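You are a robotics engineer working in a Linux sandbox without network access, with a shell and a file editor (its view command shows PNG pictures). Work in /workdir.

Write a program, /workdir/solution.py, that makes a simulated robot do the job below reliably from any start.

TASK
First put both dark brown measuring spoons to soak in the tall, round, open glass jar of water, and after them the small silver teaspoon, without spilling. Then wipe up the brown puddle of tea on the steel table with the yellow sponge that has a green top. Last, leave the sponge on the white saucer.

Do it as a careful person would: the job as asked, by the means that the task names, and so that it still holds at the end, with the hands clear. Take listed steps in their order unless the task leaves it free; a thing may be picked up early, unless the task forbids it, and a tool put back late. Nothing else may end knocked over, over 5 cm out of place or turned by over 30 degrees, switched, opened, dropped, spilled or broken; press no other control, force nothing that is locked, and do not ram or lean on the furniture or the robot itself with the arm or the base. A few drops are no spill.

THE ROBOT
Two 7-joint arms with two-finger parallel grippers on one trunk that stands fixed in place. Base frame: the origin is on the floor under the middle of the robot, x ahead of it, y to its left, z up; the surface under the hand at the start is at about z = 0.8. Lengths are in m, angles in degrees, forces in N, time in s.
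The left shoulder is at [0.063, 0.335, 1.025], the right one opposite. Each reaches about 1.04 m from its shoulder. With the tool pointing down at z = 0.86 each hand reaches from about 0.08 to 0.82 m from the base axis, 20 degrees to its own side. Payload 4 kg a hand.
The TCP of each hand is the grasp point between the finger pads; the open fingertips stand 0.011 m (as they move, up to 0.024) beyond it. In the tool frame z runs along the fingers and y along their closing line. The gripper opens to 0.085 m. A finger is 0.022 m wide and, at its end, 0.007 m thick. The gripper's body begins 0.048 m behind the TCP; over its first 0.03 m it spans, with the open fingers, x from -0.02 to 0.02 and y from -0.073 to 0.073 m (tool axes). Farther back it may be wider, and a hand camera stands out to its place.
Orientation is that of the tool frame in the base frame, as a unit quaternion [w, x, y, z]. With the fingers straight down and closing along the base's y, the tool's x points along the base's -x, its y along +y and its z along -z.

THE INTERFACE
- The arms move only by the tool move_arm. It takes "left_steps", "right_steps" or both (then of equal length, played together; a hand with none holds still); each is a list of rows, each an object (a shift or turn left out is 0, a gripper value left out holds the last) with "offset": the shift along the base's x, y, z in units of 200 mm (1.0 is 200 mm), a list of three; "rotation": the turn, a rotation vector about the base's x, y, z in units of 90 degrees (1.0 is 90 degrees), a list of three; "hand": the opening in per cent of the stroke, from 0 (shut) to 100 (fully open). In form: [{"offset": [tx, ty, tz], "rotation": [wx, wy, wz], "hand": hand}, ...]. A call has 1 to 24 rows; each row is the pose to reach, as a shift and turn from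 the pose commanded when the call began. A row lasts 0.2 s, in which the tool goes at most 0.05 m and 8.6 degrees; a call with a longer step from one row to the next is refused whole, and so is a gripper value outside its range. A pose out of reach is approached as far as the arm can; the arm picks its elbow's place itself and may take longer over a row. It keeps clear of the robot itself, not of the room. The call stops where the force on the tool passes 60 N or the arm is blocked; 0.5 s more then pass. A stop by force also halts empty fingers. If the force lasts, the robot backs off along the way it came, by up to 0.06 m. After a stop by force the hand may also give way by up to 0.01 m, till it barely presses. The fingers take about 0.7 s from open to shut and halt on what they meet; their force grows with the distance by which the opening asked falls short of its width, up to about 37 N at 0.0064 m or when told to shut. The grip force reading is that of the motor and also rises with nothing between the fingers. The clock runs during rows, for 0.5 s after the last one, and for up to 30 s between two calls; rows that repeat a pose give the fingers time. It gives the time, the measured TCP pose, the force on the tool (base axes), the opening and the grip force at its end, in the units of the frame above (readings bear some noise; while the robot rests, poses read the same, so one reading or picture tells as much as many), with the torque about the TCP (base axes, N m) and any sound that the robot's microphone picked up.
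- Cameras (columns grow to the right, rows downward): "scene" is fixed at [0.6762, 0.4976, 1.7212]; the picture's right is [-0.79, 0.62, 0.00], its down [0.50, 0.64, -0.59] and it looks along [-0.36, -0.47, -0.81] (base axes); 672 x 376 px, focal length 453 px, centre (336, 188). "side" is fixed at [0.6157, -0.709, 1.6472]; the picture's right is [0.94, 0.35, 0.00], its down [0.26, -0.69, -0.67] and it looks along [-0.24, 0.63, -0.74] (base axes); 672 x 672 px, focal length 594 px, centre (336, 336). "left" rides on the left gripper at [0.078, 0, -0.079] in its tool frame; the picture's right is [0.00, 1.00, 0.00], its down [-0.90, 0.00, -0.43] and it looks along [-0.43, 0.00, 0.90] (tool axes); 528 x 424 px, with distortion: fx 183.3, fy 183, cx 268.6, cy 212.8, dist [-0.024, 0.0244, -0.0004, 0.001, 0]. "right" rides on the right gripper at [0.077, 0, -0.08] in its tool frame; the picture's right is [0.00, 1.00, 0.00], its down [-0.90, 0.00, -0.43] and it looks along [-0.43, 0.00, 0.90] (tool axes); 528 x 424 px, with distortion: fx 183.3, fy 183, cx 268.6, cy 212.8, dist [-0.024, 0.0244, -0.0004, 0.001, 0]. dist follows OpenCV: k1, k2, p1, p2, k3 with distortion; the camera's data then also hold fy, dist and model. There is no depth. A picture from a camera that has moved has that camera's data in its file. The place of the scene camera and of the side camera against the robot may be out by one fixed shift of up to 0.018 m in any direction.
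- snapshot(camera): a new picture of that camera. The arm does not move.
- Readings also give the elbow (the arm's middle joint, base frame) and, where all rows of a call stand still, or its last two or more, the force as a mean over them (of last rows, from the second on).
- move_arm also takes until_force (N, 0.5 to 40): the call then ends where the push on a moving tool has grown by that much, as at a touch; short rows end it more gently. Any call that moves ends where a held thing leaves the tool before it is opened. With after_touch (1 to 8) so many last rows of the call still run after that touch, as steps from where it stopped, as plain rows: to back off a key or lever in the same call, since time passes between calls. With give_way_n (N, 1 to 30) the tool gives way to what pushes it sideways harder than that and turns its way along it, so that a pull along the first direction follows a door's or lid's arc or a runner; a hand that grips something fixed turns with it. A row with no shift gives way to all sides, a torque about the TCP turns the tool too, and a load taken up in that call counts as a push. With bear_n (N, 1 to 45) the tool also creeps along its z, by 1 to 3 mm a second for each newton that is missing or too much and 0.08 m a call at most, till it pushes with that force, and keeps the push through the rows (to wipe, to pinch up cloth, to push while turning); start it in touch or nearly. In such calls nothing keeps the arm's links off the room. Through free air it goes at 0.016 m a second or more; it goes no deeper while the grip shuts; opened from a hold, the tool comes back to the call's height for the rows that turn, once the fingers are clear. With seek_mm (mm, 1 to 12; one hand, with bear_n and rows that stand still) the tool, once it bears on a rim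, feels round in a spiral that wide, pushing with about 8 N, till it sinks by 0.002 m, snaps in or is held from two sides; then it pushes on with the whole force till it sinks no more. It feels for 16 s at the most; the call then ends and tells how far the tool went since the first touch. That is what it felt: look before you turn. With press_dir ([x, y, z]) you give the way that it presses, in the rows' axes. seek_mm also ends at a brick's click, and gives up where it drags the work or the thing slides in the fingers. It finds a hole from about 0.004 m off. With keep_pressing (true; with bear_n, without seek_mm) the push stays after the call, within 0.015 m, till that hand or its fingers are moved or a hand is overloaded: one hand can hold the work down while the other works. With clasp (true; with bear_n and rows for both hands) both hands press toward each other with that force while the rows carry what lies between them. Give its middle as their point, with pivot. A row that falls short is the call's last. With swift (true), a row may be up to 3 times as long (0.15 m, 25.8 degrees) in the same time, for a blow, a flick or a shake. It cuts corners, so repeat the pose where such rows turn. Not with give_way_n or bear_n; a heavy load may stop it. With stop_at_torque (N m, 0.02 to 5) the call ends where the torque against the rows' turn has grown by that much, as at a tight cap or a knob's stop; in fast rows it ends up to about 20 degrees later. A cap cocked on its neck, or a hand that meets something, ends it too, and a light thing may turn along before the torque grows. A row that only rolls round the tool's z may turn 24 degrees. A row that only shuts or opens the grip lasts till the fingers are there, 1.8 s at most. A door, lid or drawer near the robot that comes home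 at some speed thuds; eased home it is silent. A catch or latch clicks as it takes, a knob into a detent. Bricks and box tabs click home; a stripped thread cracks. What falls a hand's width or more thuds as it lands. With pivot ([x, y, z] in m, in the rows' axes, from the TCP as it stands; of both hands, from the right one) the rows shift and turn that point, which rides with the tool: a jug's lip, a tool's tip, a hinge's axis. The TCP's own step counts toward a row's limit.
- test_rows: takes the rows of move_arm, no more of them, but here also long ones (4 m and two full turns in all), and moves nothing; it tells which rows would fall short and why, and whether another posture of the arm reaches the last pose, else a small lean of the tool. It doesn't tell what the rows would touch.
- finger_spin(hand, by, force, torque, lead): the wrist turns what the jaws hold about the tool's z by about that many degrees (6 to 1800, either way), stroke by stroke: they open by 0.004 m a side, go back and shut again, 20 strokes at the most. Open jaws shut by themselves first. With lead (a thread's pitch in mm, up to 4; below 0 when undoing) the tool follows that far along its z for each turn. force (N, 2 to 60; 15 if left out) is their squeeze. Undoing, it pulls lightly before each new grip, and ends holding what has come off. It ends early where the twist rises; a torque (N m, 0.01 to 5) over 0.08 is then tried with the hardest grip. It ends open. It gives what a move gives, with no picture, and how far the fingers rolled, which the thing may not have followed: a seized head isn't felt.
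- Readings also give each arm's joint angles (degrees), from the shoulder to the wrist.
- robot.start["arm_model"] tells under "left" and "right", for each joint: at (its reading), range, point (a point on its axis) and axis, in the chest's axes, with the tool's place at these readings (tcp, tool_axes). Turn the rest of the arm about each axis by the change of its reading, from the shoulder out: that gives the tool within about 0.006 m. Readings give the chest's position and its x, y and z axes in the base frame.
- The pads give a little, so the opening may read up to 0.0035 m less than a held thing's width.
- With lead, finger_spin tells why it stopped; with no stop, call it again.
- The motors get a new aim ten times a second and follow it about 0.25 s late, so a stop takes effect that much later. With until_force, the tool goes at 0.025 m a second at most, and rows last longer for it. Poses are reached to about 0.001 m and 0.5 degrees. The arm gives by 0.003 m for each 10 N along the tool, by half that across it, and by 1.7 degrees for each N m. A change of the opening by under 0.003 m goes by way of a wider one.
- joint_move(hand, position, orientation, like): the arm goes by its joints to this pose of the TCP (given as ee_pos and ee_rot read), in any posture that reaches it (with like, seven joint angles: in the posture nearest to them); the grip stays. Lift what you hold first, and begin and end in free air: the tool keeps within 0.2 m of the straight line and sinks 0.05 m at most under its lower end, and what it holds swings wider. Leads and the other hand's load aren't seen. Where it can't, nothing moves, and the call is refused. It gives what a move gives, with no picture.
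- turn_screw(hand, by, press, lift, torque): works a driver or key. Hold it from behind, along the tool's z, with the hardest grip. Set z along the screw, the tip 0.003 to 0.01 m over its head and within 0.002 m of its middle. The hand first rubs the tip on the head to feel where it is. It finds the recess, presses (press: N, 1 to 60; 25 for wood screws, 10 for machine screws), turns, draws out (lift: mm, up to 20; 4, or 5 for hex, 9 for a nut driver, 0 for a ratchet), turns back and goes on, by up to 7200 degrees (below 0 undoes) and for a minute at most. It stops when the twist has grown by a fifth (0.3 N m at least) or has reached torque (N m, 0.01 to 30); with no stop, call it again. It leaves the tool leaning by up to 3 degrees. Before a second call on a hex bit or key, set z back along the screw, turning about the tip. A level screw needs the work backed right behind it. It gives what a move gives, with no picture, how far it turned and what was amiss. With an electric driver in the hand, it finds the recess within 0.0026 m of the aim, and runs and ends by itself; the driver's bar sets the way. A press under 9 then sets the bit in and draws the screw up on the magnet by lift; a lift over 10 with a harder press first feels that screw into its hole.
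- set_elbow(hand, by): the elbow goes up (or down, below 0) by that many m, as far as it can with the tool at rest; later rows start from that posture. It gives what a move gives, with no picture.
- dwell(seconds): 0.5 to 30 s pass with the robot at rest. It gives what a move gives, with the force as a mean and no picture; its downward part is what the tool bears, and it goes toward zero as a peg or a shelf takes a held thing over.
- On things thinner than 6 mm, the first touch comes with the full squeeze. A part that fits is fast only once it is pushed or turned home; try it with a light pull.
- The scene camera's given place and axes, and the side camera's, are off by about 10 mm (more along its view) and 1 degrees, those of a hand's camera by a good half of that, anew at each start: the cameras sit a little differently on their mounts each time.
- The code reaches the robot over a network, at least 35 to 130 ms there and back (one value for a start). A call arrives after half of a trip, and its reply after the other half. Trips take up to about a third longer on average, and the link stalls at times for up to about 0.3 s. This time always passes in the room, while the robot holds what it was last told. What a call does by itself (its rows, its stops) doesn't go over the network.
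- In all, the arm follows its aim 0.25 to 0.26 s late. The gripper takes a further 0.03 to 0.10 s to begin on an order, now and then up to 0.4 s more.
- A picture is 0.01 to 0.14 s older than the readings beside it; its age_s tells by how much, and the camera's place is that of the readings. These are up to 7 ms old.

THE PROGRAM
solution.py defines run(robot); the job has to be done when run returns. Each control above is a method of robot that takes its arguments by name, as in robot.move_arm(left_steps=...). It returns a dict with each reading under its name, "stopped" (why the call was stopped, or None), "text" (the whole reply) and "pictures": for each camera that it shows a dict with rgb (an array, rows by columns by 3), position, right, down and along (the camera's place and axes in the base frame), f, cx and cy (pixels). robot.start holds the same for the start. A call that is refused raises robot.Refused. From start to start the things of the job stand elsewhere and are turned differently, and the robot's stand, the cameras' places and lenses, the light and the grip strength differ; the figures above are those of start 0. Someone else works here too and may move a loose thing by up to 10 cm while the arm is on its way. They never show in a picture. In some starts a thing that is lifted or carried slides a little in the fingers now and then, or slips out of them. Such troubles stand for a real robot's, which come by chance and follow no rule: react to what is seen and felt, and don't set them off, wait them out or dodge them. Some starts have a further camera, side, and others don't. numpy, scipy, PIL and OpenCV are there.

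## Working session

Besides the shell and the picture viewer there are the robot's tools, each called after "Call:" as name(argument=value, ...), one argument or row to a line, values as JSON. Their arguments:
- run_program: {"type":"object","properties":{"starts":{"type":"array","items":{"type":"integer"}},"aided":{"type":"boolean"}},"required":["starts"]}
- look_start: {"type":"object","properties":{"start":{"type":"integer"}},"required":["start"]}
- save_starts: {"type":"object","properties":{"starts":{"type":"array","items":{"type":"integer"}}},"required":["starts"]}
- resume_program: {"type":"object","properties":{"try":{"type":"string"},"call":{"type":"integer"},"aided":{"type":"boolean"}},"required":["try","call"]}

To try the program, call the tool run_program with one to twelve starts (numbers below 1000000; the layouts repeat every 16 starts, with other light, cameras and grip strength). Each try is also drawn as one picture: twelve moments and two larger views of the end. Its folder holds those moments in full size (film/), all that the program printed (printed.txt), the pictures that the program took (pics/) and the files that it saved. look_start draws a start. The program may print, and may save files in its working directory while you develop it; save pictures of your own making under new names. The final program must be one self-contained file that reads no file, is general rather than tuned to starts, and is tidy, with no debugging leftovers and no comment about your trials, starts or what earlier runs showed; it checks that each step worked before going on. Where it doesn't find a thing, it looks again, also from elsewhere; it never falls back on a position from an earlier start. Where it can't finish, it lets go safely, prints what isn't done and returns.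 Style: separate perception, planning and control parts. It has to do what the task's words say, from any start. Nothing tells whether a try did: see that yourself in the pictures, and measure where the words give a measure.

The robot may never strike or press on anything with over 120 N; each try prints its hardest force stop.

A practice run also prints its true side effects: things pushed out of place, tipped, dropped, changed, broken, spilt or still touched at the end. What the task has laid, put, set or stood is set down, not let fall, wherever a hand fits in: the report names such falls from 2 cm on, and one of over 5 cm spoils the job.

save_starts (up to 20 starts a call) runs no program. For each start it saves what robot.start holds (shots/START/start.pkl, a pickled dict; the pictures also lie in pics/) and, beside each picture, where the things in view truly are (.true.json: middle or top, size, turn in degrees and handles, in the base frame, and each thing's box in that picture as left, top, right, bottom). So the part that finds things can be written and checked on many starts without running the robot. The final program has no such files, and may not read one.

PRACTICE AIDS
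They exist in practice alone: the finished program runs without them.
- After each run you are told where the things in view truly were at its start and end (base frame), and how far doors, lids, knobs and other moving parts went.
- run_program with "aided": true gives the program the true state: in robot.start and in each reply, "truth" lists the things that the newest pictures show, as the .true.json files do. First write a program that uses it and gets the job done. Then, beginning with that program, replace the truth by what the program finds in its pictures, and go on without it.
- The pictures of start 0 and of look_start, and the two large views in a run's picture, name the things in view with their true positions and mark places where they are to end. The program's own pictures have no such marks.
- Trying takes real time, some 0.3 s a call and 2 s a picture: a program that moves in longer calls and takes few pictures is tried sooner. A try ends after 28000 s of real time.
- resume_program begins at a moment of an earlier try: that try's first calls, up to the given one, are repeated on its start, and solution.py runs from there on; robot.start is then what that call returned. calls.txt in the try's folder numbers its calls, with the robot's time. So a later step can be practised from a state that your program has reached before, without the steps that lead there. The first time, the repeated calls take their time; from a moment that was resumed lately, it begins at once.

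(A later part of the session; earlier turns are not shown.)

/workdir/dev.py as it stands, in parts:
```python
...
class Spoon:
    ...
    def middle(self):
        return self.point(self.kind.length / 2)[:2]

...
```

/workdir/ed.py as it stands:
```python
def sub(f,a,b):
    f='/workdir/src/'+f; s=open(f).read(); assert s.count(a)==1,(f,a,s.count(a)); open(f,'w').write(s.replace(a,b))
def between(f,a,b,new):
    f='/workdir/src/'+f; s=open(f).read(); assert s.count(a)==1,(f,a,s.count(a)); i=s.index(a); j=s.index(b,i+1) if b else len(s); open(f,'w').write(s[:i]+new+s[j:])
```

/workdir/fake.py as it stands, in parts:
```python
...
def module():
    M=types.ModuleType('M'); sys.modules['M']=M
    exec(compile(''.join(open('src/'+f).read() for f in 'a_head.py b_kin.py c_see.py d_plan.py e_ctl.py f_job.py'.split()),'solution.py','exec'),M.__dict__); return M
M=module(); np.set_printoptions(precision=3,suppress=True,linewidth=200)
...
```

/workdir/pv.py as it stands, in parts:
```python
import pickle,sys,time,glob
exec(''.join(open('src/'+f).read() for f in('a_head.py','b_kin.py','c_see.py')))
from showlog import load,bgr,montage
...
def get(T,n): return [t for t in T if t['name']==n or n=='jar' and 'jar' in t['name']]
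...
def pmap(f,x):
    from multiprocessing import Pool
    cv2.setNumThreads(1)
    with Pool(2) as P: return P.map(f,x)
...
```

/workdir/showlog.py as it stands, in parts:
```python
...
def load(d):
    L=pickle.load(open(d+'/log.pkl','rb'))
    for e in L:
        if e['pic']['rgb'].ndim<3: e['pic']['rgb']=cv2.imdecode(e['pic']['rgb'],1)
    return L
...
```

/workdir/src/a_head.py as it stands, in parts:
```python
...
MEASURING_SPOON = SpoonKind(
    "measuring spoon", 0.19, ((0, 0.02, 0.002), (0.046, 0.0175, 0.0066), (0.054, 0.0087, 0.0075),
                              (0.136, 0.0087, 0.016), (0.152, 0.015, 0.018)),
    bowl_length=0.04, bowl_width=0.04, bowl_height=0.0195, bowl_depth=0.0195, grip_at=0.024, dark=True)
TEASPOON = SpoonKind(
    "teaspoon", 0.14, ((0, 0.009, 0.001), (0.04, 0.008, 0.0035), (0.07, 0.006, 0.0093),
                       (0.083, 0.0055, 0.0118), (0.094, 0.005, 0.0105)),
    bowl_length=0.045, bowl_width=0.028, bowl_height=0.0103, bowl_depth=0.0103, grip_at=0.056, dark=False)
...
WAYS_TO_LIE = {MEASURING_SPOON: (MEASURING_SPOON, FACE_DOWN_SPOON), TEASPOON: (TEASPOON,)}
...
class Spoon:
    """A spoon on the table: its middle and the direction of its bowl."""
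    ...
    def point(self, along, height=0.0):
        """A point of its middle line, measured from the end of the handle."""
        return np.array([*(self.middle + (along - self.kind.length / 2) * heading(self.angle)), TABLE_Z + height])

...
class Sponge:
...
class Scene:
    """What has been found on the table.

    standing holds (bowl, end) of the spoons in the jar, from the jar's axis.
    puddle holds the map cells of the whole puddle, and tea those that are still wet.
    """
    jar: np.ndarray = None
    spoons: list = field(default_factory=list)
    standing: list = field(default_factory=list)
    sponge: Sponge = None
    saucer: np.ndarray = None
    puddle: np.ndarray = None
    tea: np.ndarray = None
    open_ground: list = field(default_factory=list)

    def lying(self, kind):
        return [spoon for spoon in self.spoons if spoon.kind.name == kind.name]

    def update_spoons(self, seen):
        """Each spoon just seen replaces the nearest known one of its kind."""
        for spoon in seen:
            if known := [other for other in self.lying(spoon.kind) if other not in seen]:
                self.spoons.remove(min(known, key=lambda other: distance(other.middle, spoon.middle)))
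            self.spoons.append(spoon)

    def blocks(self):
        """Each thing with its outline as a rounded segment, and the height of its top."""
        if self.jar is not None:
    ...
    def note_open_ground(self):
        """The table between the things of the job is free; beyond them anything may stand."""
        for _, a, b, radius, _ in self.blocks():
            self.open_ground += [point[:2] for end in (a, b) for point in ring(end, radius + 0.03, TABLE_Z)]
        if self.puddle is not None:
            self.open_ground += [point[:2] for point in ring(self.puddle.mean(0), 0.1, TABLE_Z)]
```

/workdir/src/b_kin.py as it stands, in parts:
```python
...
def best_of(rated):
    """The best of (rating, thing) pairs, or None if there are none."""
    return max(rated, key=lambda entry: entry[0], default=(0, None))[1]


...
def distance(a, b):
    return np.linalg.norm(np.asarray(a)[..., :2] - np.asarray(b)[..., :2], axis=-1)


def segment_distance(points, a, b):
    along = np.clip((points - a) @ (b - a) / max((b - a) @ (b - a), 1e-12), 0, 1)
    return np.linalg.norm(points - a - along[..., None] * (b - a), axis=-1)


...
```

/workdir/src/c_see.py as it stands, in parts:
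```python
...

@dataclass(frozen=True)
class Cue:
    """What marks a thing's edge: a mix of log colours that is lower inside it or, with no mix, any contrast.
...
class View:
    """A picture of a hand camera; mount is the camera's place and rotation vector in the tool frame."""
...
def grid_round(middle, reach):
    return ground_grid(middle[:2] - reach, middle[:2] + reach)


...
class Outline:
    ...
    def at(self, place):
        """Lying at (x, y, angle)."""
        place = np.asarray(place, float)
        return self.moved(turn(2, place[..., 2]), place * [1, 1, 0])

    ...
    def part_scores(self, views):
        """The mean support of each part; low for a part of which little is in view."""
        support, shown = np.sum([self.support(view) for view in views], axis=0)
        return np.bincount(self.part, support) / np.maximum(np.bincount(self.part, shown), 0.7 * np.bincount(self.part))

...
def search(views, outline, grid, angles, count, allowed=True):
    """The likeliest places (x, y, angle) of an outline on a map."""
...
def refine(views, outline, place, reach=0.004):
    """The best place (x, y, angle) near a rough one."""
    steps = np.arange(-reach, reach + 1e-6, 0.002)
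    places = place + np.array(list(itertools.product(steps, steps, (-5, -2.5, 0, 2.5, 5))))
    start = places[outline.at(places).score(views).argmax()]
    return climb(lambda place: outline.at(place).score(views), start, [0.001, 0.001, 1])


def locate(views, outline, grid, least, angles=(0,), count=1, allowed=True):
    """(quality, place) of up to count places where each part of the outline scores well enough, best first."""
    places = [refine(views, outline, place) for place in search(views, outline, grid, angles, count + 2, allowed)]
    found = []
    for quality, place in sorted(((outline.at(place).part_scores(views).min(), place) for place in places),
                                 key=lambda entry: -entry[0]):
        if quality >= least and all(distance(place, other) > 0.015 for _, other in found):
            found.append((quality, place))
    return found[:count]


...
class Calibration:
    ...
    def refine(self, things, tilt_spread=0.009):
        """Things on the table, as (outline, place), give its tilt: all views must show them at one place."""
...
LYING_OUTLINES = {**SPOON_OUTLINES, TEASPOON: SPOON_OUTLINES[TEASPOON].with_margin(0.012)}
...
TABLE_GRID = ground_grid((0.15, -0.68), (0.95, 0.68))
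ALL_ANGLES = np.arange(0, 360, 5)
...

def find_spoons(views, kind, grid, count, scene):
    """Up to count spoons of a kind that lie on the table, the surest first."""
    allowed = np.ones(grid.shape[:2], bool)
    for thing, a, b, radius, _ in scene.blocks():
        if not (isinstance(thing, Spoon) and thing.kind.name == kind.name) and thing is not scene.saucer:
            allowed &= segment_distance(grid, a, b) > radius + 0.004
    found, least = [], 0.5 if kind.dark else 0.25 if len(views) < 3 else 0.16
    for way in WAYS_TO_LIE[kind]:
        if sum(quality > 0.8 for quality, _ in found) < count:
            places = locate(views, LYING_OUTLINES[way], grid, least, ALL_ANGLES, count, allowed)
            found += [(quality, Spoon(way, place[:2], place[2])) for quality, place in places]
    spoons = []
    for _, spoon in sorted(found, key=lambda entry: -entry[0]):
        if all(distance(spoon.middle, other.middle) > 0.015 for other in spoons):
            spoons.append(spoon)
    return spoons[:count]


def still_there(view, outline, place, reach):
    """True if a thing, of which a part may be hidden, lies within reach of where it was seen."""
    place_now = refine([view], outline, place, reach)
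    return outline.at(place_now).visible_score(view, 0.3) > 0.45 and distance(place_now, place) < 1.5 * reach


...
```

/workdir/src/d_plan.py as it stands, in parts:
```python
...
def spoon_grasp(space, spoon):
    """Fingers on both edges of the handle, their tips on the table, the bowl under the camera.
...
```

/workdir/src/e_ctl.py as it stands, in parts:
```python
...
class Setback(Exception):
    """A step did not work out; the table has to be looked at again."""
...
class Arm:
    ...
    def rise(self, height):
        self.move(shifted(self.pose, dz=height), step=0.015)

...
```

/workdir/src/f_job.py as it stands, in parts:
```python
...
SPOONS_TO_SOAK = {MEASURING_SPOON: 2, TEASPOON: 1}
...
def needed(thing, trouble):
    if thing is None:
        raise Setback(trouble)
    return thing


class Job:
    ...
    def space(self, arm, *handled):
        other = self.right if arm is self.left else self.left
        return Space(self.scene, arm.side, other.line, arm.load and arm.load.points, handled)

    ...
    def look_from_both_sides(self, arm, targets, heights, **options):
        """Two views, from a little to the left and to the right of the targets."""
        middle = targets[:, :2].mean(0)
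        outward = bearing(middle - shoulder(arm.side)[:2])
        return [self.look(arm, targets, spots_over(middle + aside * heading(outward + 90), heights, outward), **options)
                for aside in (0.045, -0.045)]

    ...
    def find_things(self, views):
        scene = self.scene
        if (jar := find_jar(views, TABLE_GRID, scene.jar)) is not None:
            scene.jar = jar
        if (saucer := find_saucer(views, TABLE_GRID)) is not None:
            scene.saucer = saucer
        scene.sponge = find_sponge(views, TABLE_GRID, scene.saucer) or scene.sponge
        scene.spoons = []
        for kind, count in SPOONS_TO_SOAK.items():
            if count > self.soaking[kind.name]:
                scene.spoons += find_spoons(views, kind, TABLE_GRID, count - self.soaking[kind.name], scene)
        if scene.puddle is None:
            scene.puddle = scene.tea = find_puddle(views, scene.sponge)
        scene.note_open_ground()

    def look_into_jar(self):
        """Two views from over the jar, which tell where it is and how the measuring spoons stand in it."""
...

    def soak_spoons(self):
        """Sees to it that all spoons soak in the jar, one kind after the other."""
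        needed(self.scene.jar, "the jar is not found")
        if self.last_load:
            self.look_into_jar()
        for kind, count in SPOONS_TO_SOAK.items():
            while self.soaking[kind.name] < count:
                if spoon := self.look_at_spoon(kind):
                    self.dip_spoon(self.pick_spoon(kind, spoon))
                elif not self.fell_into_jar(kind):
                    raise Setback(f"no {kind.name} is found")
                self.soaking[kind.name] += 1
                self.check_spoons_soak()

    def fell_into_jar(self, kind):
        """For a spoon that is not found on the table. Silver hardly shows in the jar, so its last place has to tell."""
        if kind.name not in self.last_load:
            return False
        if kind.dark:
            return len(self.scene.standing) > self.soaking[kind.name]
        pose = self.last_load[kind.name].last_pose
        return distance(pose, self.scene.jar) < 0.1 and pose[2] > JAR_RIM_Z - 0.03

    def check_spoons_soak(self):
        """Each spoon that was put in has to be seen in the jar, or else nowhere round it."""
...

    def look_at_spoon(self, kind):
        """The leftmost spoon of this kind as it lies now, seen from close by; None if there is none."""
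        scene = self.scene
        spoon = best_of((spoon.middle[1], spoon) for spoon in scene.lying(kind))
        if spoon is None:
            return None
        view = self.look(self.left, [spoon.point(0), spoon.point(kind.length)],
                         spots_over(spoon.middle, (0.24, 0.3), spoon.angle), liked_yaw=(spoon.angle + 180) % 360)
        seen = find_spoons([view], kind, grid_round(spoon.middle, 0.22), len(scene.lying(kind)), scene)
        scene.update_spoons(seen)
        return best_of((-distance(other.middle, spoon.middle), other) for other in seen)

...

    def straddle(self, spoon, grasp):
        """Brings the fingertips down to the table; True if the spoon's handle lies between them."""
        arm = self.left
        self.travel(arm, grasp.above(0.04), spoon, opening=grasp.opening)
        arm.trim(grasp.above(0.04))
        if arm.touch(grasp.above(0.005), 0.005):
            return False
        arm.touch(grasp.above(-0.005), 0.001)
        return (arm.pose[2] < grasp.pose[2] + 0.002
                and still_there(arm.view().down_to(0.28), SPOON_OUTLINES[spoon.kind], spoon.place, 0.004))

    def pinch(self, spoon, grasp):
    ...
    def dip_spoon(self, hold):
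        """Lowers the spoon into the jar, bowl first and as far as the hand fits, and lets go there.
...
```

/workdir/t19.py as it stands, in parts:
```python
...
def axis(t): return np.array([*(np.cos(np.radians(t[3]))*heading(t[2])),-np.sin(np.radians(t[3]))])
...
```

```bash
cd /workdir && python - <<'E'
from ed import *
between('c_see.py','def locate(views','    found = []','''def locate(views, outline, grid, least, angles=(0,), count=1, allowed=True, likely=()):
    """(quality, place) of up to count places where each part of the outline scores well enough, best first."""
    rough = [*likely, *search(views, outline, grid, angles, count + 2, allowed)]
    places = [refine(views, outline, place) for place in rough]
''')
between('c_see.py','def find_spoons(','def still_there','''def sureness(views, spoon):
    """1 or more for a true spoon, which unlike a gleam or an edge off the table shows at one place in two views."""
    outline = LYING_OUTLINES[spoon.kind].at(spoon.place)
    best, second, *_ = sorted((outline.part_scores([view]).min() for view in views), reverse=True) + [0]
    return (best + 2 * second) / (1.35 if spoon.kind.dark else 0.6)


def possible_spoons(views, kind, grid, count, scene):
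    """(sureness, spoon) for what may be spoons of a kind on the table, the surest first; count are looked for."""
    allowed = np.ones(grid.shape[:2], bool)
    for thing, a, b, radius, _ in scene.blocks():
        if thing.kind.dark and not kind.dark if isinstance(thing, Spoon) else thing is not scene.saucer:
            allowed &= segment_distance(grid, a, b) > radius + 0.004
    found = []
    for way in WAYS_TO_LIE[kind]:
        if sum(sure > 1.7 for sure, _ in found) < count:
            likely = [spoon.place for spoon in scene.spoons + scene.guesses if spoon.kind is way]
            places = locate(views, LYING_OUTLINES[way], grid, 0.05, ALL_ANGLES, count + 2, allowed, likely)
            spoons = [Spoon(way, place[:2], place[2]) for _, place in places]
            found += [(sureness(views, spoon), spoon) for spoon in spoons]
    apart = []
    for sure, spoon in sorted(found, key=lambda entry: -entry[0]):
        if sure > 0.4 and all(distance(spoon.middle, other.middle) > 0.015 for _, other in apart):
            apart.append((sure, spoon))
    return apart


def find_spoons(views, kind, grid, count, scene):
    return [spoon for sure, spoon in possible_spoons(views, kind, grid, count, scene)[:count] if sure >= 1]


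''')
sub('a_head.py',"    standing: list = field(default_factory=list)\n","    guesses: list = field(default_factory=list)\n    standing: list = field(default_factory=list)\n")
sub('a_head.py',"    standing holds (bowl, end) of the spoons in the jar, from the jar's axis.\n","    guesses holds what may be spoons, and standing (bowl, end) of the spoons in the jar, from the jar's axis.\n")
between('a_head.py','    def lying(self, kind):','    def update_spoons','''    def lying(self, kind):
        return of_kind(kind, self.spoons)

''')
sub('a_head.py','''@dataclass
class Hold:''','''def of_kind(kind, spoons):
    return [spoon for spoon in spoons if spoon.kind.name == kind.name]


@dataclass
class Hold:''')
sub('a_head.py','''            self.spoons.append(spoon)

''','''            self.spoons.append(spoon)
        self.note_open_ground()

''')
between('f_job.py','        scene.spoons = []\n','        if scene.puddle is None','''        scene.spoons, scene.guesses = [], scene.spoons
        guesses = []
        for kind in SPOONS_TO_SOAK:
            if count := self.still_to_soak(kind):
                for rank, (sure, spoon) in enumerate(possible_spoons(views, kind, TABLE_GRID, count, scene)[:count + 2]):
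                    (scene.spoons if sure >= 1 and rank < count else guesses).append(spoon)
        scene.guesses = guesses
''')
between('f_job.py','    def soak_spoons(self):','    def fell_into_jar','''    def still_to_soak(self, kind):
        return SPOONS_TO_SOAK[kind] - self.soaking[kind.name]

    def soak_spoons(self):
        """Sees to it that all spoons soak in the jar, one kind after the other."""
        needed(self.scene.jar, "the jar is not found")
        if self.last_load:
            self.look_into_jar()
        for kind in SPOONS_TO_SOAK:
            while self.still_to_soak(kind):
                if spoon := self.look_for_spoon(kind):
                    self.dip_spoon(self.pick_spoon(kind, spoon))
                elif not self.fell_into_jar(kind):
                    raise Setback(f"no {kind.name} is found")
                self.soaking[kind.name] += 1
                self.check_spoons_soak()

''')
between('f_job.py','    def look_at_spoon(self, kind):','    def straddle','''    def look_for_spoon(self, kind):
        """Looks at the known spoons from left to right, where the hand last had one, and at the guesses."""
        places = sorted(self.scene.lying(kind), key=lambda spoon: -spoon.middle[1])
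        if load := self.last_load.get(kind.name):
            places.append(Spoon(kind, load.last_pose[:2], load.last_pose[3] + 180))
        for place in places + of_kind(kind, self.scene.guesses):
            with contextlib.suppress(Setback):
                return self.look_at_spoon(kind, place)
        return None

    def look_at_spoon(self, kind, spoon):
        """The spoon of this kind that now lies nearest to the given one, seen from close by."""
        views = self.look_from_both_sides(self.left, np.array([spoon.point(0), spoon.point(kind.length)]), (0.24, 0.3),
                                          liked_yaw=(spoon.angle + 180) % 360)
        seen = find_spoons(views, kind, grid_round(spoon.middle, 0.22), self.still_to_soak(kind), self.scene)
        self.scene.update_spoons(seen)
        return needed(best_of((-distance(other.middle, spoon.middle), other) for other in seen),
                      f"the {kind.name} is not where it was")

    def pick_spoon(self, kind, spoon):
        arm = self.left
        for _ in range(3):
            grasp = needed(spoon_grasp(self.space(arm, spoon), spoon), f"the hand can't get at the {kind.name}")
            if self.straddle(spoon, grasp):
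                return self.pinch(spoon, grasp)
            arm.rise(0.05)
            spoon = self.look_at_spoon(kind, spoon)
        raise Setback(f"the fingers don't get round the {kind.name}")

''')
E
cat > t29.py <<'E'
from pv import *
S=pickle.load(open('sweeps.pkl','rb'))
def views(s): return [View({**p,'rgb':cv2.imdecode(p['rgb'],1)},t,m) for p,t,m in s['views']]
def scene(s):
    c=s['scene']; return Scene(jar=c['jar'],saucer=c['saucer'],sponge=c['sponge'] and Sponge(**c['sponge']))
def one(k):
    s=S[k]; V=views(s); sc=scene(s); n=max(sum('meas' in p['kind'] for p in s['scene']['spoons']),1); t=time.process_time()
    Dk=possible_spoons(V,MEASURING_SPOON,TABLE_GRID,n,sc); sc.spoons=[p for q,p in Dk[:n] if q>=1]
    F=possible_spoons(V,TEASPOON,TABLE_GRID,1,sc)
    return f"{s['name']:15} {time.process_time()-t:2.0f}s dark "+' '.join(f'{q:.1f}' for q,p in Dk)+' | tea '+' '.join(f"{q:.1f}{'*' if distance(p.middle,s['truth'])<0.02 else ''}" for q,p in F)
if __name__=='__main__':
    R=pmap(one,range(len(S)))
    for a,b in itertools.zip_longest(R[::2],R[1::2],fillvalue=''): print(f'{a:72}{b}')
E
python t29.py
```

```text
014_start10/0   14s dark 2.0 2.0 | tea 1.7*                             014_start10/1   14s dark 0.6 0.6 0.4 0.4 | tea 2.2* 0.4
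014_start12/0   12s dark 2.1 2.1 0.8 | tea 1.4*                         014_start13/0   12s dark 2.1 2.0 | tea 1.9* 0.4
014_start14/0   12s dark 2.0 2.0 | tea 2.0* 0.4                         014_start15/0   12s dark 2.0 2.0 | tea 1.8* 0.4
014_start16/0   14s dark 2.1 2.1 0.5 0.4 | tea 2.0* 0.5                 014_start17/0   13s dark 2.0 2.0 | tea 1.8* 0.7
014_start18/0   13s dark 2.1 2.0 0.5 | tea 2.0*                         014_start18/1   14s dark  | tea 1.5* 0.4 0.4
014_start19/0   12s dark 2.1 2.1 0.6 0.5 | tea 2.2*                     014_start20/0   12s dark 2.1 2.0 | tea 2.0*
014_start20/1   13s dark 0.8 | tea 2.1*                                 014_start21/0   12s dark 2.1 2.1 | tea 1.3*
014_start23/0   14s dark 2.0 2.0 0.5 | tea 1.6*                         015_start31/0   15s dark 2.1 2.0 | tea 1.6*
015_start31/1   16s dark 2.1 2.0 | tea 0.9* 0.7 0.4                     015_start32/0   13s dark 2.1 2.1 0.4 | tea 2.0*
015_start33/0   13s dark 2.0 2.0 0.4 | tea 1.8* 0.5                     015_start35/0   13s dark 2.1 2.1 0.7 0.6 | tea 1.8* 0.4
015_start36/0   13s dark 2.0 2.0 | tea 1.9*                             015_start37/0   14s dark 2.1 2.1 0.5 | tea 1.0*
015_start38/0   16s dark 2.1 2.1 0.4 | tea 1.7* 0.4                     015_start38/1   20s dark 0.7 0.6 0.6 | tea 2.2* 1.1 0.8
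015_start39/0   15s dark 2.0 1.8 0.4 | tea 1.6* 0.6                     015_start40/0   12s dark 2.0 2.0 0.5 | tea 1.8*
015_start40/1   13s dark 2.0 | tea 1.8* 0.5 0.4                         015_start40/2   16s dark  | tea 0.9*
015_start40/3   17s dark 0.6 0.5 | tea 1.3* 0.7 0.4                     015_start40/4   18s dark  | tea 1.1*
015_start40/5   20s dark 0.9 0.6 0.5 | tea 1.2* 0.5 0.4                 015_start40/6   20s dark 0.6 | tea 1.0*
015_start40/7   19s dark 0.9 0.6 0.4 | tea 1.1* 0.6 0.4                 015_start40/8   19s dark 0.6 | tea 1.1*
015_start40/9   20s dark 0.6 0.5 | tea 1.5* 0.6 0.4                     015_start40/10  20s dark  | tea 1.1*
015_start40/11  18s dark 0.7 0.6 0.4 | tea 1.3* 0.4 0.4                 015_start40/12  16s dark  | tea 0.9*
015_start40/13  16s dark 0.6 | tea 1.1* 0.6 0.4                         015_start41/0   14s dark 2.0 2.0 0.4 0.4 | tea 1.8*
015_start42/0   17s dark 2.1 2.1 | tea 1.6*                             015_start43/0   17s dark 2.0 2.0 0.4 | tea 1.7*
015_start43/1   20s dark 0.5 | tea 1.4* 0.7                             018_start31/0   17s dark 2.0 2.0 | tea 1.7*
018_start31/1   18s dark 1.9 1.3 0.9 | tea 0.7* 0.6 0.4                 018_start31/2   18s dark 1.3 1.1 0.7 0.5 | tea 1.3*
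018_start31/3   18s dark 1.6 1.3 0.9 | tea 0.8* 0.4                     018_start31/4   15s dark 1.2 1.0 0.8 0.5 | tea 1.4*
018_start32/0   12s dark 2.0 2.0 0.4 | tea 2.0*                         018_start33/0   14s dark 2.0 2.0 0.4 | tea 1.8* 0.5
018_start36/0   14s dark 2.0 2.0 0.4 | tea 1.9*                         018_start40/0   14s dark 2.0 2.0 0.5 0.4 | tea 1.8*
018_start40/1   14s dark 2.0 2.0 0.5 | tea 1.8* 0.7 0.5                 018_start40/2   16s dark 1.7 0.7 | tea 1.7*
018_start43/0   11s dark 2.0 2.0 0.4 | tea 1.9*                         018_start48/0   12s dark 2.0 2.0 0.4 0.4 | tea 2.0*
018_start53/0   14s dark 2.0 2.0 0.5 | tea 1.6* 0.9                     
```

```bash
cd /workdir; ls; wc -l src/*; cat mk.sh; cat ed.py
```

```text
base.py
close.pkl
dbg.txt
dev.py
ed.py
fake.py
fake2.py
geo.py
kin.py
lay.py
log.pkl
mk.sh
mkset.py
mkstand.py
mont.py
mounts.pkl
mounts2.pkl
mounts3.pkl
mounts4.pkl
mounts5.pkl
pics
pv.py
runs
sets.pkl
shots
showlog.py
solution.py
src
src_bak1
src_bak2
src_bak3
src_bak4
stand.pkl
start0
sweeps.pkl
t1.py
t10.py
t11.py
t12.py
t13.py
t14.py
t15.py
t16.py
t17.py
t18.py
t19.py
t2.py
t20.py
t21.py
t22.py
t23.py
t24.py
t25.py
t26.py
t27.py
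t28.py
t29.py
t3.py
t30.py
t4.py
t5.py
t6.py
t7.py
t8.py
t9.py
v
   221 src/a_head.py
   146 src/b_kin.py
   553 src/c_see.py
   419 src/d_plan.py
   139 src/e_ctl.py
   384 src/f_job.py
   113 src/x_aided.py
    34 src/x_collect.py
    23 src/x_elbow.py
    29 src/x_grip.py
    36 src/x_slant.py
    68 src/x_spy.py
  2165 total
#!/bin/sh
cd /workdir/src && cat a_head.py b_kin.py c_see.py d_plan.py e_ctl.py f_job.py $1 > ../solution.py && python -c "import ast;ast.parse(open('/workdir/solution.py').read())"
def sub(f,a,b):
    f='/workdir/src/'+f; s=open(f).read(); assert s.count(a)==1,(f,a,s.count(a)); open(f,'w').write(s.replace(a,b))
def between(f,a,b,new):
    f='/workdir/src/'+f; s=open(f).read(); assert s.count(a)==1,(f,a,s.count(a)); i=s.index(a); j=s.index(b,i+1) if b else len(s); open(f,'w').write(s[:i]+new+s[j:])
```

```bash
cd /workdir; cat src/a_head.py src/b_kin.py
```

```text
"""Soak three spoons in the jar, wipe up the tea, leave the sponge on the saucer.

Parts: the things, geometry and kinematics, perception, planning, control, the job.
Lengths are in metres and angles in degrees, all in the robot's base frame.
"""
import contextlib
import copy
import functools
import itertools
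from dataclasses import dataclass, field, replace

import cv2
import numpy as np
from scipy import fft, ndimage, optimize
from scipy.spatial import ConvexHull
from scipy.spatial.transform import Rotation

# ======================================================================================
# The things
# ======================================================================================

TABLE_Z = 0.80
JAR_RADIUS, JAR_INNER_RADIUS = 0.05, 0.047
JAR_FLOOR_Z, WATER_Z, JAR_RIM_Z = TABLE_Z + 0.004, TABLE_Z + 0.078, TABLE_Z + 0.164
HANDLES_TOP_Z = TABLE_Z + 0.2
SPONGE_LENGTH, SPONGE_WIDTH, SPONGE_HEIGHT = 0.095, 0.064, 0.03
SAUCER_RADIUS, SAUCER_HEIGHT, SAUCER_BED_Z = 0.075, 0.02, TABLE_Z + 0.01
THINNEST_HANDLE, THICKEST_HANDLE = 0.001, 0.0045


@dataclass(frozen=True)
class SpoonKind:
    """The shape of a lying spoon; handle lists (distance from the end, width, height) along the handle."""
    name: str
    length: float
    handle: tuple
    bowl_length: float
    bowl_width: float
    bowl_height: float
    bowl_depth: float
    grip_at: float
    dark: bool

    @property
    def bowl_at(self):
        return self.length - self.bowl_length / 2

    def width(self, along):
        return np.interp(along, *np.array(self.handle)[:, [0, 1]].T)

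    def height(self, along):
        return np.interp(along, *np.array(self.handle)[:, [0, 2]].T)


MEASURING_SPOON = SpoonKind(
    "measuring spoon", 0.19, ((0, 0.02, 0.002), (0.046, 0.0175, 0.0066), (0.054, 0.0087, 0.0075),
                              (0.136, 0.0087, 0.016), (0.152, 0.015, 0.018)),
    bowl_length=0.04, bowl_width=0.04, bowl_height=0.0195, bowl_depth=0.0195, grip_at=0.024, dark=True)
TEASPOON = SpoonKind(
    "teaspoon", 0.14, ((0, 0.009, 0.001), (0.04, 0.008, 0.0035), (0.07, 0.006, 0.0093),
                       (0.083, 0.0055, 0.0118), (0.094, 0.005, 0.0105)),
    bowl_length=0.045, bowl_width=0.028, bowl_height=0.0103, bowl_depth=0.0103, grip_at=0.056, dark=False)
FACE_DOWN_SPOON = replace(MEASURING_SPOON, handle=tuple((*row[:2], 0.002) for row in MEASURING_SPOON.handle),
                          bowl_height=0.003, bowl_depth=-0.0195)
WAYS_TO_LIE = {MEASURING_SPOON: (MEASURING_SPOON, FACE_DOWN_SPOON), TEASPOON: (TEASPOON,)}


@dataclass(eq=False)
class Spoon:
    """A spoon on the table: its middle and the direction of its bowl."""
    kind: SpoonKind
    middle: np.ndarray
    angle: float

    @property
    def place(self):
        return np.array([*self.middle, self.angle])

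    def point(self, along, height=0.0):
        """A point of its middle line, measured from the end of the handle."""
        return np.array([*(self.middle + (along - self.kind.length / 2) * heading(self.angle)), TABLE_Z + height])

    def turned_to(self, angle):
        """The same spoon, turned about the place where it is gripped."""
        lever = self.kind.length / 2 - self.kind.grip_at
        return Spoon(self.kind, self.middle + lever * (heading(angle) - heading(self.angle)), angle)

    @property
    def end(self):
        return self.point(0, self.kind.height(0))

    @property
    def bowl(self):
        return self.point(self.kind.bowl_at, self.kind.bowl_height)


def of_kind(kind, spoons):
    return [spoon for spoon in spoons if spoon.kind.name == kind.name]


@dataclass
class Hold:
    """A spoon in the fingers; axes and origin take a spoon that lies along x at (0, 0) to the tool frame."""
    kind: SpoonKind
    axes: np.ndarray
    origin: np.ndarray

    @classmethod
    def taken(cls, spoon, pose):
        """The pads turn the handle into line as they shut."""
        spoon, to_tool = spoon.turned_to(pose[3] - 180), tool_axes(pose).T
        return cls(spoon.kind, to_tool @ turn(2, spoon.angle), to_tool @ ([*spoon.middle, 0] - pose[:3]))

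    def slipped(self, pivot, dx, dz=0.0, twist=0.0, dy=0.0):
        pinch, turned = np.array([0, 0, 0.021]), turn(1, pivot) @ turn(2, twist)
        return Hold(self.kind, turned @ self.axes, turned @ (self.origin - pinch) + pinch + [dx, dy, dz])

    def rolled(self, sign):
        """The same spoon with its handle rolled over, so that it lies flat between the pads."""
        kind = self.kind
        grip = Spoon(kind, np.zeros(2), 0).point(kind.grip_at, kind.height(kind.grip_at))
        slope = bearing([0.02, kind.height(kind.grip_at + 0.01) - kind.height(kind.grip_at - 0.01)])
        axes = self.axes @ turn(0, 90 * sign) @ turn(1, slope)
        return Hold(kind, axes, self.in_tool(grip) - axes @ grip)

    @property
    def on_its_side(self):
        return abs(self.axes[1, 2]) > 0.7

    def in_tool(self, points):
        return points @ self.axes.T + self.origin

    @property
    def end(self):
        return self.in_tool(Spoon(self.kind, np.zeros(2), 0).end)

    @property
    def bowl(self):
        return self.in_tool(Spoon(self.kind, np.zeros(2), 0).bowl)

    @property
    def angle(self):
        """From the fingers' direction toward the camera's side."""
        x, _, z = self.bowl - self.end
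        return np.degrees(np.arctan2(x, z))

    def points(self):
        """Points on the spoon's skin, in the tool frame."""
        kind, lying = self.kind, Spoon(self.kind, np.zeros(2), 0)
        handle = [lying.point(along, kind.height(along)) + [0, side * kind.width(along) / 2, 0]
                  for along in np.arange(0, kind.length - kind.bowl_length, 0.014) for side in (-1, 1)]
        bowl = [lying.bowl + [size * x * kind.bowl_length / 2, size * y * kind.bowl_width / 2, -depth * kind.bowl_depth]
                for size, depth, step in ((1, 0, 30), (0.75, 0.66, 60), (0, 1, 360))
                for x, y in heading(np.arange(0, 360, step))]
        return self.in_tool(np.array(handle + bowl))


@dataclass
class Sponge:
    middle: np.ndarray
    angle: float
    bottom_z: float

    @property
    def raised(self):
        return self.bottom_z > TABLE_Z

    @property
    def place(self):
        return np.array([*self.middle, self.angle])


@dataclass
class Scene:
    """What has been found on the table.

    guesses holds what may be spoons, and standing (bowl, end) of the spoons in the jar, from the jar's axis.
    puddle holds the map cells of the whole puddle, and tea those that are still wet.
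    """
    jar: np.ndarray = None
    spoons: list = field(default_factory=list)
    guesses: list = field(default_factory=list)
    standing: list = field(default_factory=list)
    sponge: Sponge = None
    saucer: np.ndarray = None
    puddle: np.ndarray = None
    tea: np.ndarray = None
    open_ground: list = field(default_factory=list)

    def lying(self, kind):
        return of_kind(kind, self.spoons)

    def update_spoons(self, seen):
        """Each spoon just seen replaces the nearest known one of its kind."""
        for spoon in seen:
            if known := [other for other in self.lying(spoon.kind) if other not in seen]:
                self.spoons.remove(min(known, key=lambda other: distance(other.middle, spoon.middle)))
            self.spoons.append(spoon)
        self.note_open_ground()

    def blocks(self):
        """Each thing with its outline as a rounded segment, and the height of its top."""
        if self.jar is not None:
            yield self.jar, self.jar, self.jar, JAR_RADIUS + 0.005, HANDLES_TOP_Z
        if self.saucer is not None:
            yield self.saucer, self.saucer, self.saucer, SAUCER_RADIUS, TABLE_Z + SAUCER_HEIGHT
        if self.sponge is not None:
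            half = 0.025 * heading(self.sponge.angle)
            yield self.sponge, self.sponge.middle - half, self.sponge.middle + half, 0.035, self.sponge.bottom_z + SPONGE_HEIGHT
        for spoon in self.spoons:
            top = TABLE_Z + abs(spoon.kind.bowl_depth) + 0.005
            yield spoon, spoon.end[:2], spoon.bowl[:2], spoon.kind.width(0) / 2, top
            yield spoon, spoon.bowl[:2], spoon.bowl[:2], spoon.kind.bowl_width / 2, top

    def note_open_ground(self):
        """The table between the things of the job is free; beyond them anything may stand."""
        for _, a, b, radius, _ in self.blocks():
            self.open_ground += [point[:2] for end in (a, b) for point in ring(end, radius + 0.03, TABLE_Z)]
        if self.puddle is not None:
            self.open_ground += [point[:2] for point in ring(self.puddle.mean(0), 0.1, TABLE_Z)]


# ======================================================================================
# Geometry and kinematics
#
# A pose is [x, y, z, yaw, pitch, roll]. With all angles zero the fingers point down and
# the hand camera is on the robot's side. A positive pitch swings the fingers toward the
# yaw's direction, so that the camera comes to lie underneath. The yaw is not wrapped.
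# ======================================================================================

MIRROR = {"left": -1, "right": 1}
UPPER_ARM, FOREARM, WRIST_TO_TCP = 0.4208, 0.3143, 0.3095
JOINT_LOW = np.array([-150, -110, -1, 14, -158, 20, -158])
JOINT_HIGH = np.array([150, 110, 1, 140, 158, 113, 158])
CAMERA_IN_TOOL = np.array([0.077, 0.0, -0.08])
FULL_OPENING = 0.085


def turn(axis, angle):
    """Rotation matrices about a base axis (0, 1, 2), for any array of angles."""
    angle = np.radians(angle)
    i, j = (axis + 1) % 3, (axis + 2) % 3
    matrix = np.zeros(np.shape(angle) + (3, 3))
    matrix[..., axis, axis] = 1
    matrix[..., i, i] = matrix[..., j, j] = np.cos(angle)
    matrix[..., j, i] = np.sin(angle)
    matrix[..., i, j] = -np.sin(angle)
    return matrix


def tool_axes(pose):
    pose = np.asarray(pose, float)
    return turn(2, pose[..., 3]) @ turn(0, pose[..., 5]) @ turn(1, 180 - pose[..., 4])


def heading(angle):
    angle = np.radians(angle)
    return np.stack([np.cos(angle), np.sin(angle)], -1)


def bearing(vector):
    vector = np.asarray(vector)
    return np.degrees(np.arctan2(vector[..., 1], vector[..., 0]))


def wrap(angle, period=360):
    return (angle + period / 2) % period - period / 2


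def best_of(rated):
    """The best of (rating, thing) pairs, or None if there are none."""
    return max(rated, key=lambda entry: entry[0], default=(0, None))[1]


def ring(middle, radius, z):
    return np.array([[*(middle[:2] + radius * heading(angle)), z] for angle in range(0, 360, 30)])


def distance(a, b):
    return np.linalg.norm(np.asarray(a)[..., :2] - np.asarray(b)[..., :2], axis=-1)


def segment_distance(points, a, b):
    along = np.clip((points - a) @ (b - a) / max((b - a) @ (b - a), 1e-12), 0, 1)
    return np.linalg.norm(points - a - along[..., None] * (b - a), axis=-1)


def placed(poses, points):
    """Points fixed to the tool, at each of the poses."""
    poses = np.atleast_2d(poses)
    return points @ np.swapaxes(tool_axes(poses), 1, 2) + poses[:, None, :3]


def pose_placing(point_in_tool, point, yaw, pitch=0.0, roll=0.0):
    """The pose that brings a point fixed to the tool to a point in the room."""
    pose = np.array([0, 0, 0, yaw, pitch, roll], float)
    pose[:3] = np.asarray(point) - tool_axes(pose) @ point_in_tool
    return pose


def shifted(pose, dx=0.0, dy=0.0, dz=0.0):
    return pose + np.array([dx, dy, dz, 0, 0, 0])


def at_height(pose, z):
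    return shifted(pose, dz=z - pose[2])


def shoulder(side):
    return np.array([0.06, -0.33 * MIRROR[side], 1.0247])


def joint_angles(side, poses):
    """Inverse kinematics with the elbow straight up; NaN where a pose is out of reach."""
    poses = np.atleast_2d(poses)
    axes = tool_axes(poses)
    wrist = poses[:, :3] - WRIST_TO_TCP * axes[:, :, 2] - shoulder(side)
    reach = np.linalg.norm(wrist, axis=1)
    with np.errstate(invalid="ignore"):
        elbow = 180 - np.degrees(np.arccos((UPPER_ARM**2 + FOREARM**2 - reach**2) / (2 * UPPER_ARM * FOREARM)))
        lift = np.degrees(np.arccos(wrist[:, 2] / reach)
                          - np.arccos((UPPER_ARM**2 + reach**2 - FOREARM**2) / (2 * UPPER_ARM * reach)))
    swing = bearing(wrist)
    rest = np.swapaxes(turn(2, swing) @ turn(1, lift + elbow), 1, 2) @ axes @ turn(2, 180)
    first = np.degrees(np.arctan2(rest[:, 1, 2], rest[:, 0, 2]))
    bend = np.degrees(np.arccos(np.clip(rest[:, 2, 2], -1, 1)))
    last = np.degrees(np.arctan2(rest[:, 2, 1], -rest[:, 2, 0]))
    sign = MIRROR[side]
    return np.stack([sign * swing, lift, 0 * lift, elbow, -sign * first, bend, -sign * last], 1)


def joint_margins(side, poses):
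    """Degrees left to the nearest joint limit at each pose; far below zero where the arm can't get there."""
    poses = np.atleast_2d(poses)
    angles = joint_angles(side, poses)
    margins = np.delete(np.minimum(angles - JOINT_LOW, JOINT_HIGH - angles), 2, axis=1).min(1)
    same_turn = np.abs(poses[:, 3] - rough_yaw(side, angles[:, 0], angles[:, 6])) < 180
    return np.where(same_turn, margins, -99.0)


def rough_yaw(side, first_joint, last_joint):
    """Tells which whole turn an unwrapped yaw is in."""
    return MIRROR[side] * (first_joint + last_joint - 180)


def joint_margin(side, path):
    """The least margin along a finely sampled path."""
    jumps = np.abs(np.diff(joint_angles(side, path), axis=0))
    return -99.0 if (jumps > 30).any() else float(joint_margins(side, path).min())


def path_lengths(waypoints, step, turn_step):
    """Running length of a path, counted in steps of the given size."""
    change = np.diff(waypoints, axis=0)
    size = np.maximum(np.linalg.norm(change[:, :3], axis=1) / step,
                      np.linalg.norm(change[:, 3:], axis=1) / turn_step)
    return np.concatenate([[0], np.cumsum(size + 1e-9)])


def poses_along(waypoints, lengths, at):
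    return np.stack([np.interp(at, lengths, column) for column in np.asarray(waypoints).T], 1)


def sample_path(waypoints, step=0.02, turn_step=6.0):
    lengths = path_lengths(waypoints, step, turn_step)
    return poses_along(waypoints, lengths, np.union1d(np.arange(0, lengths[-1], 1.0), lengths))
```

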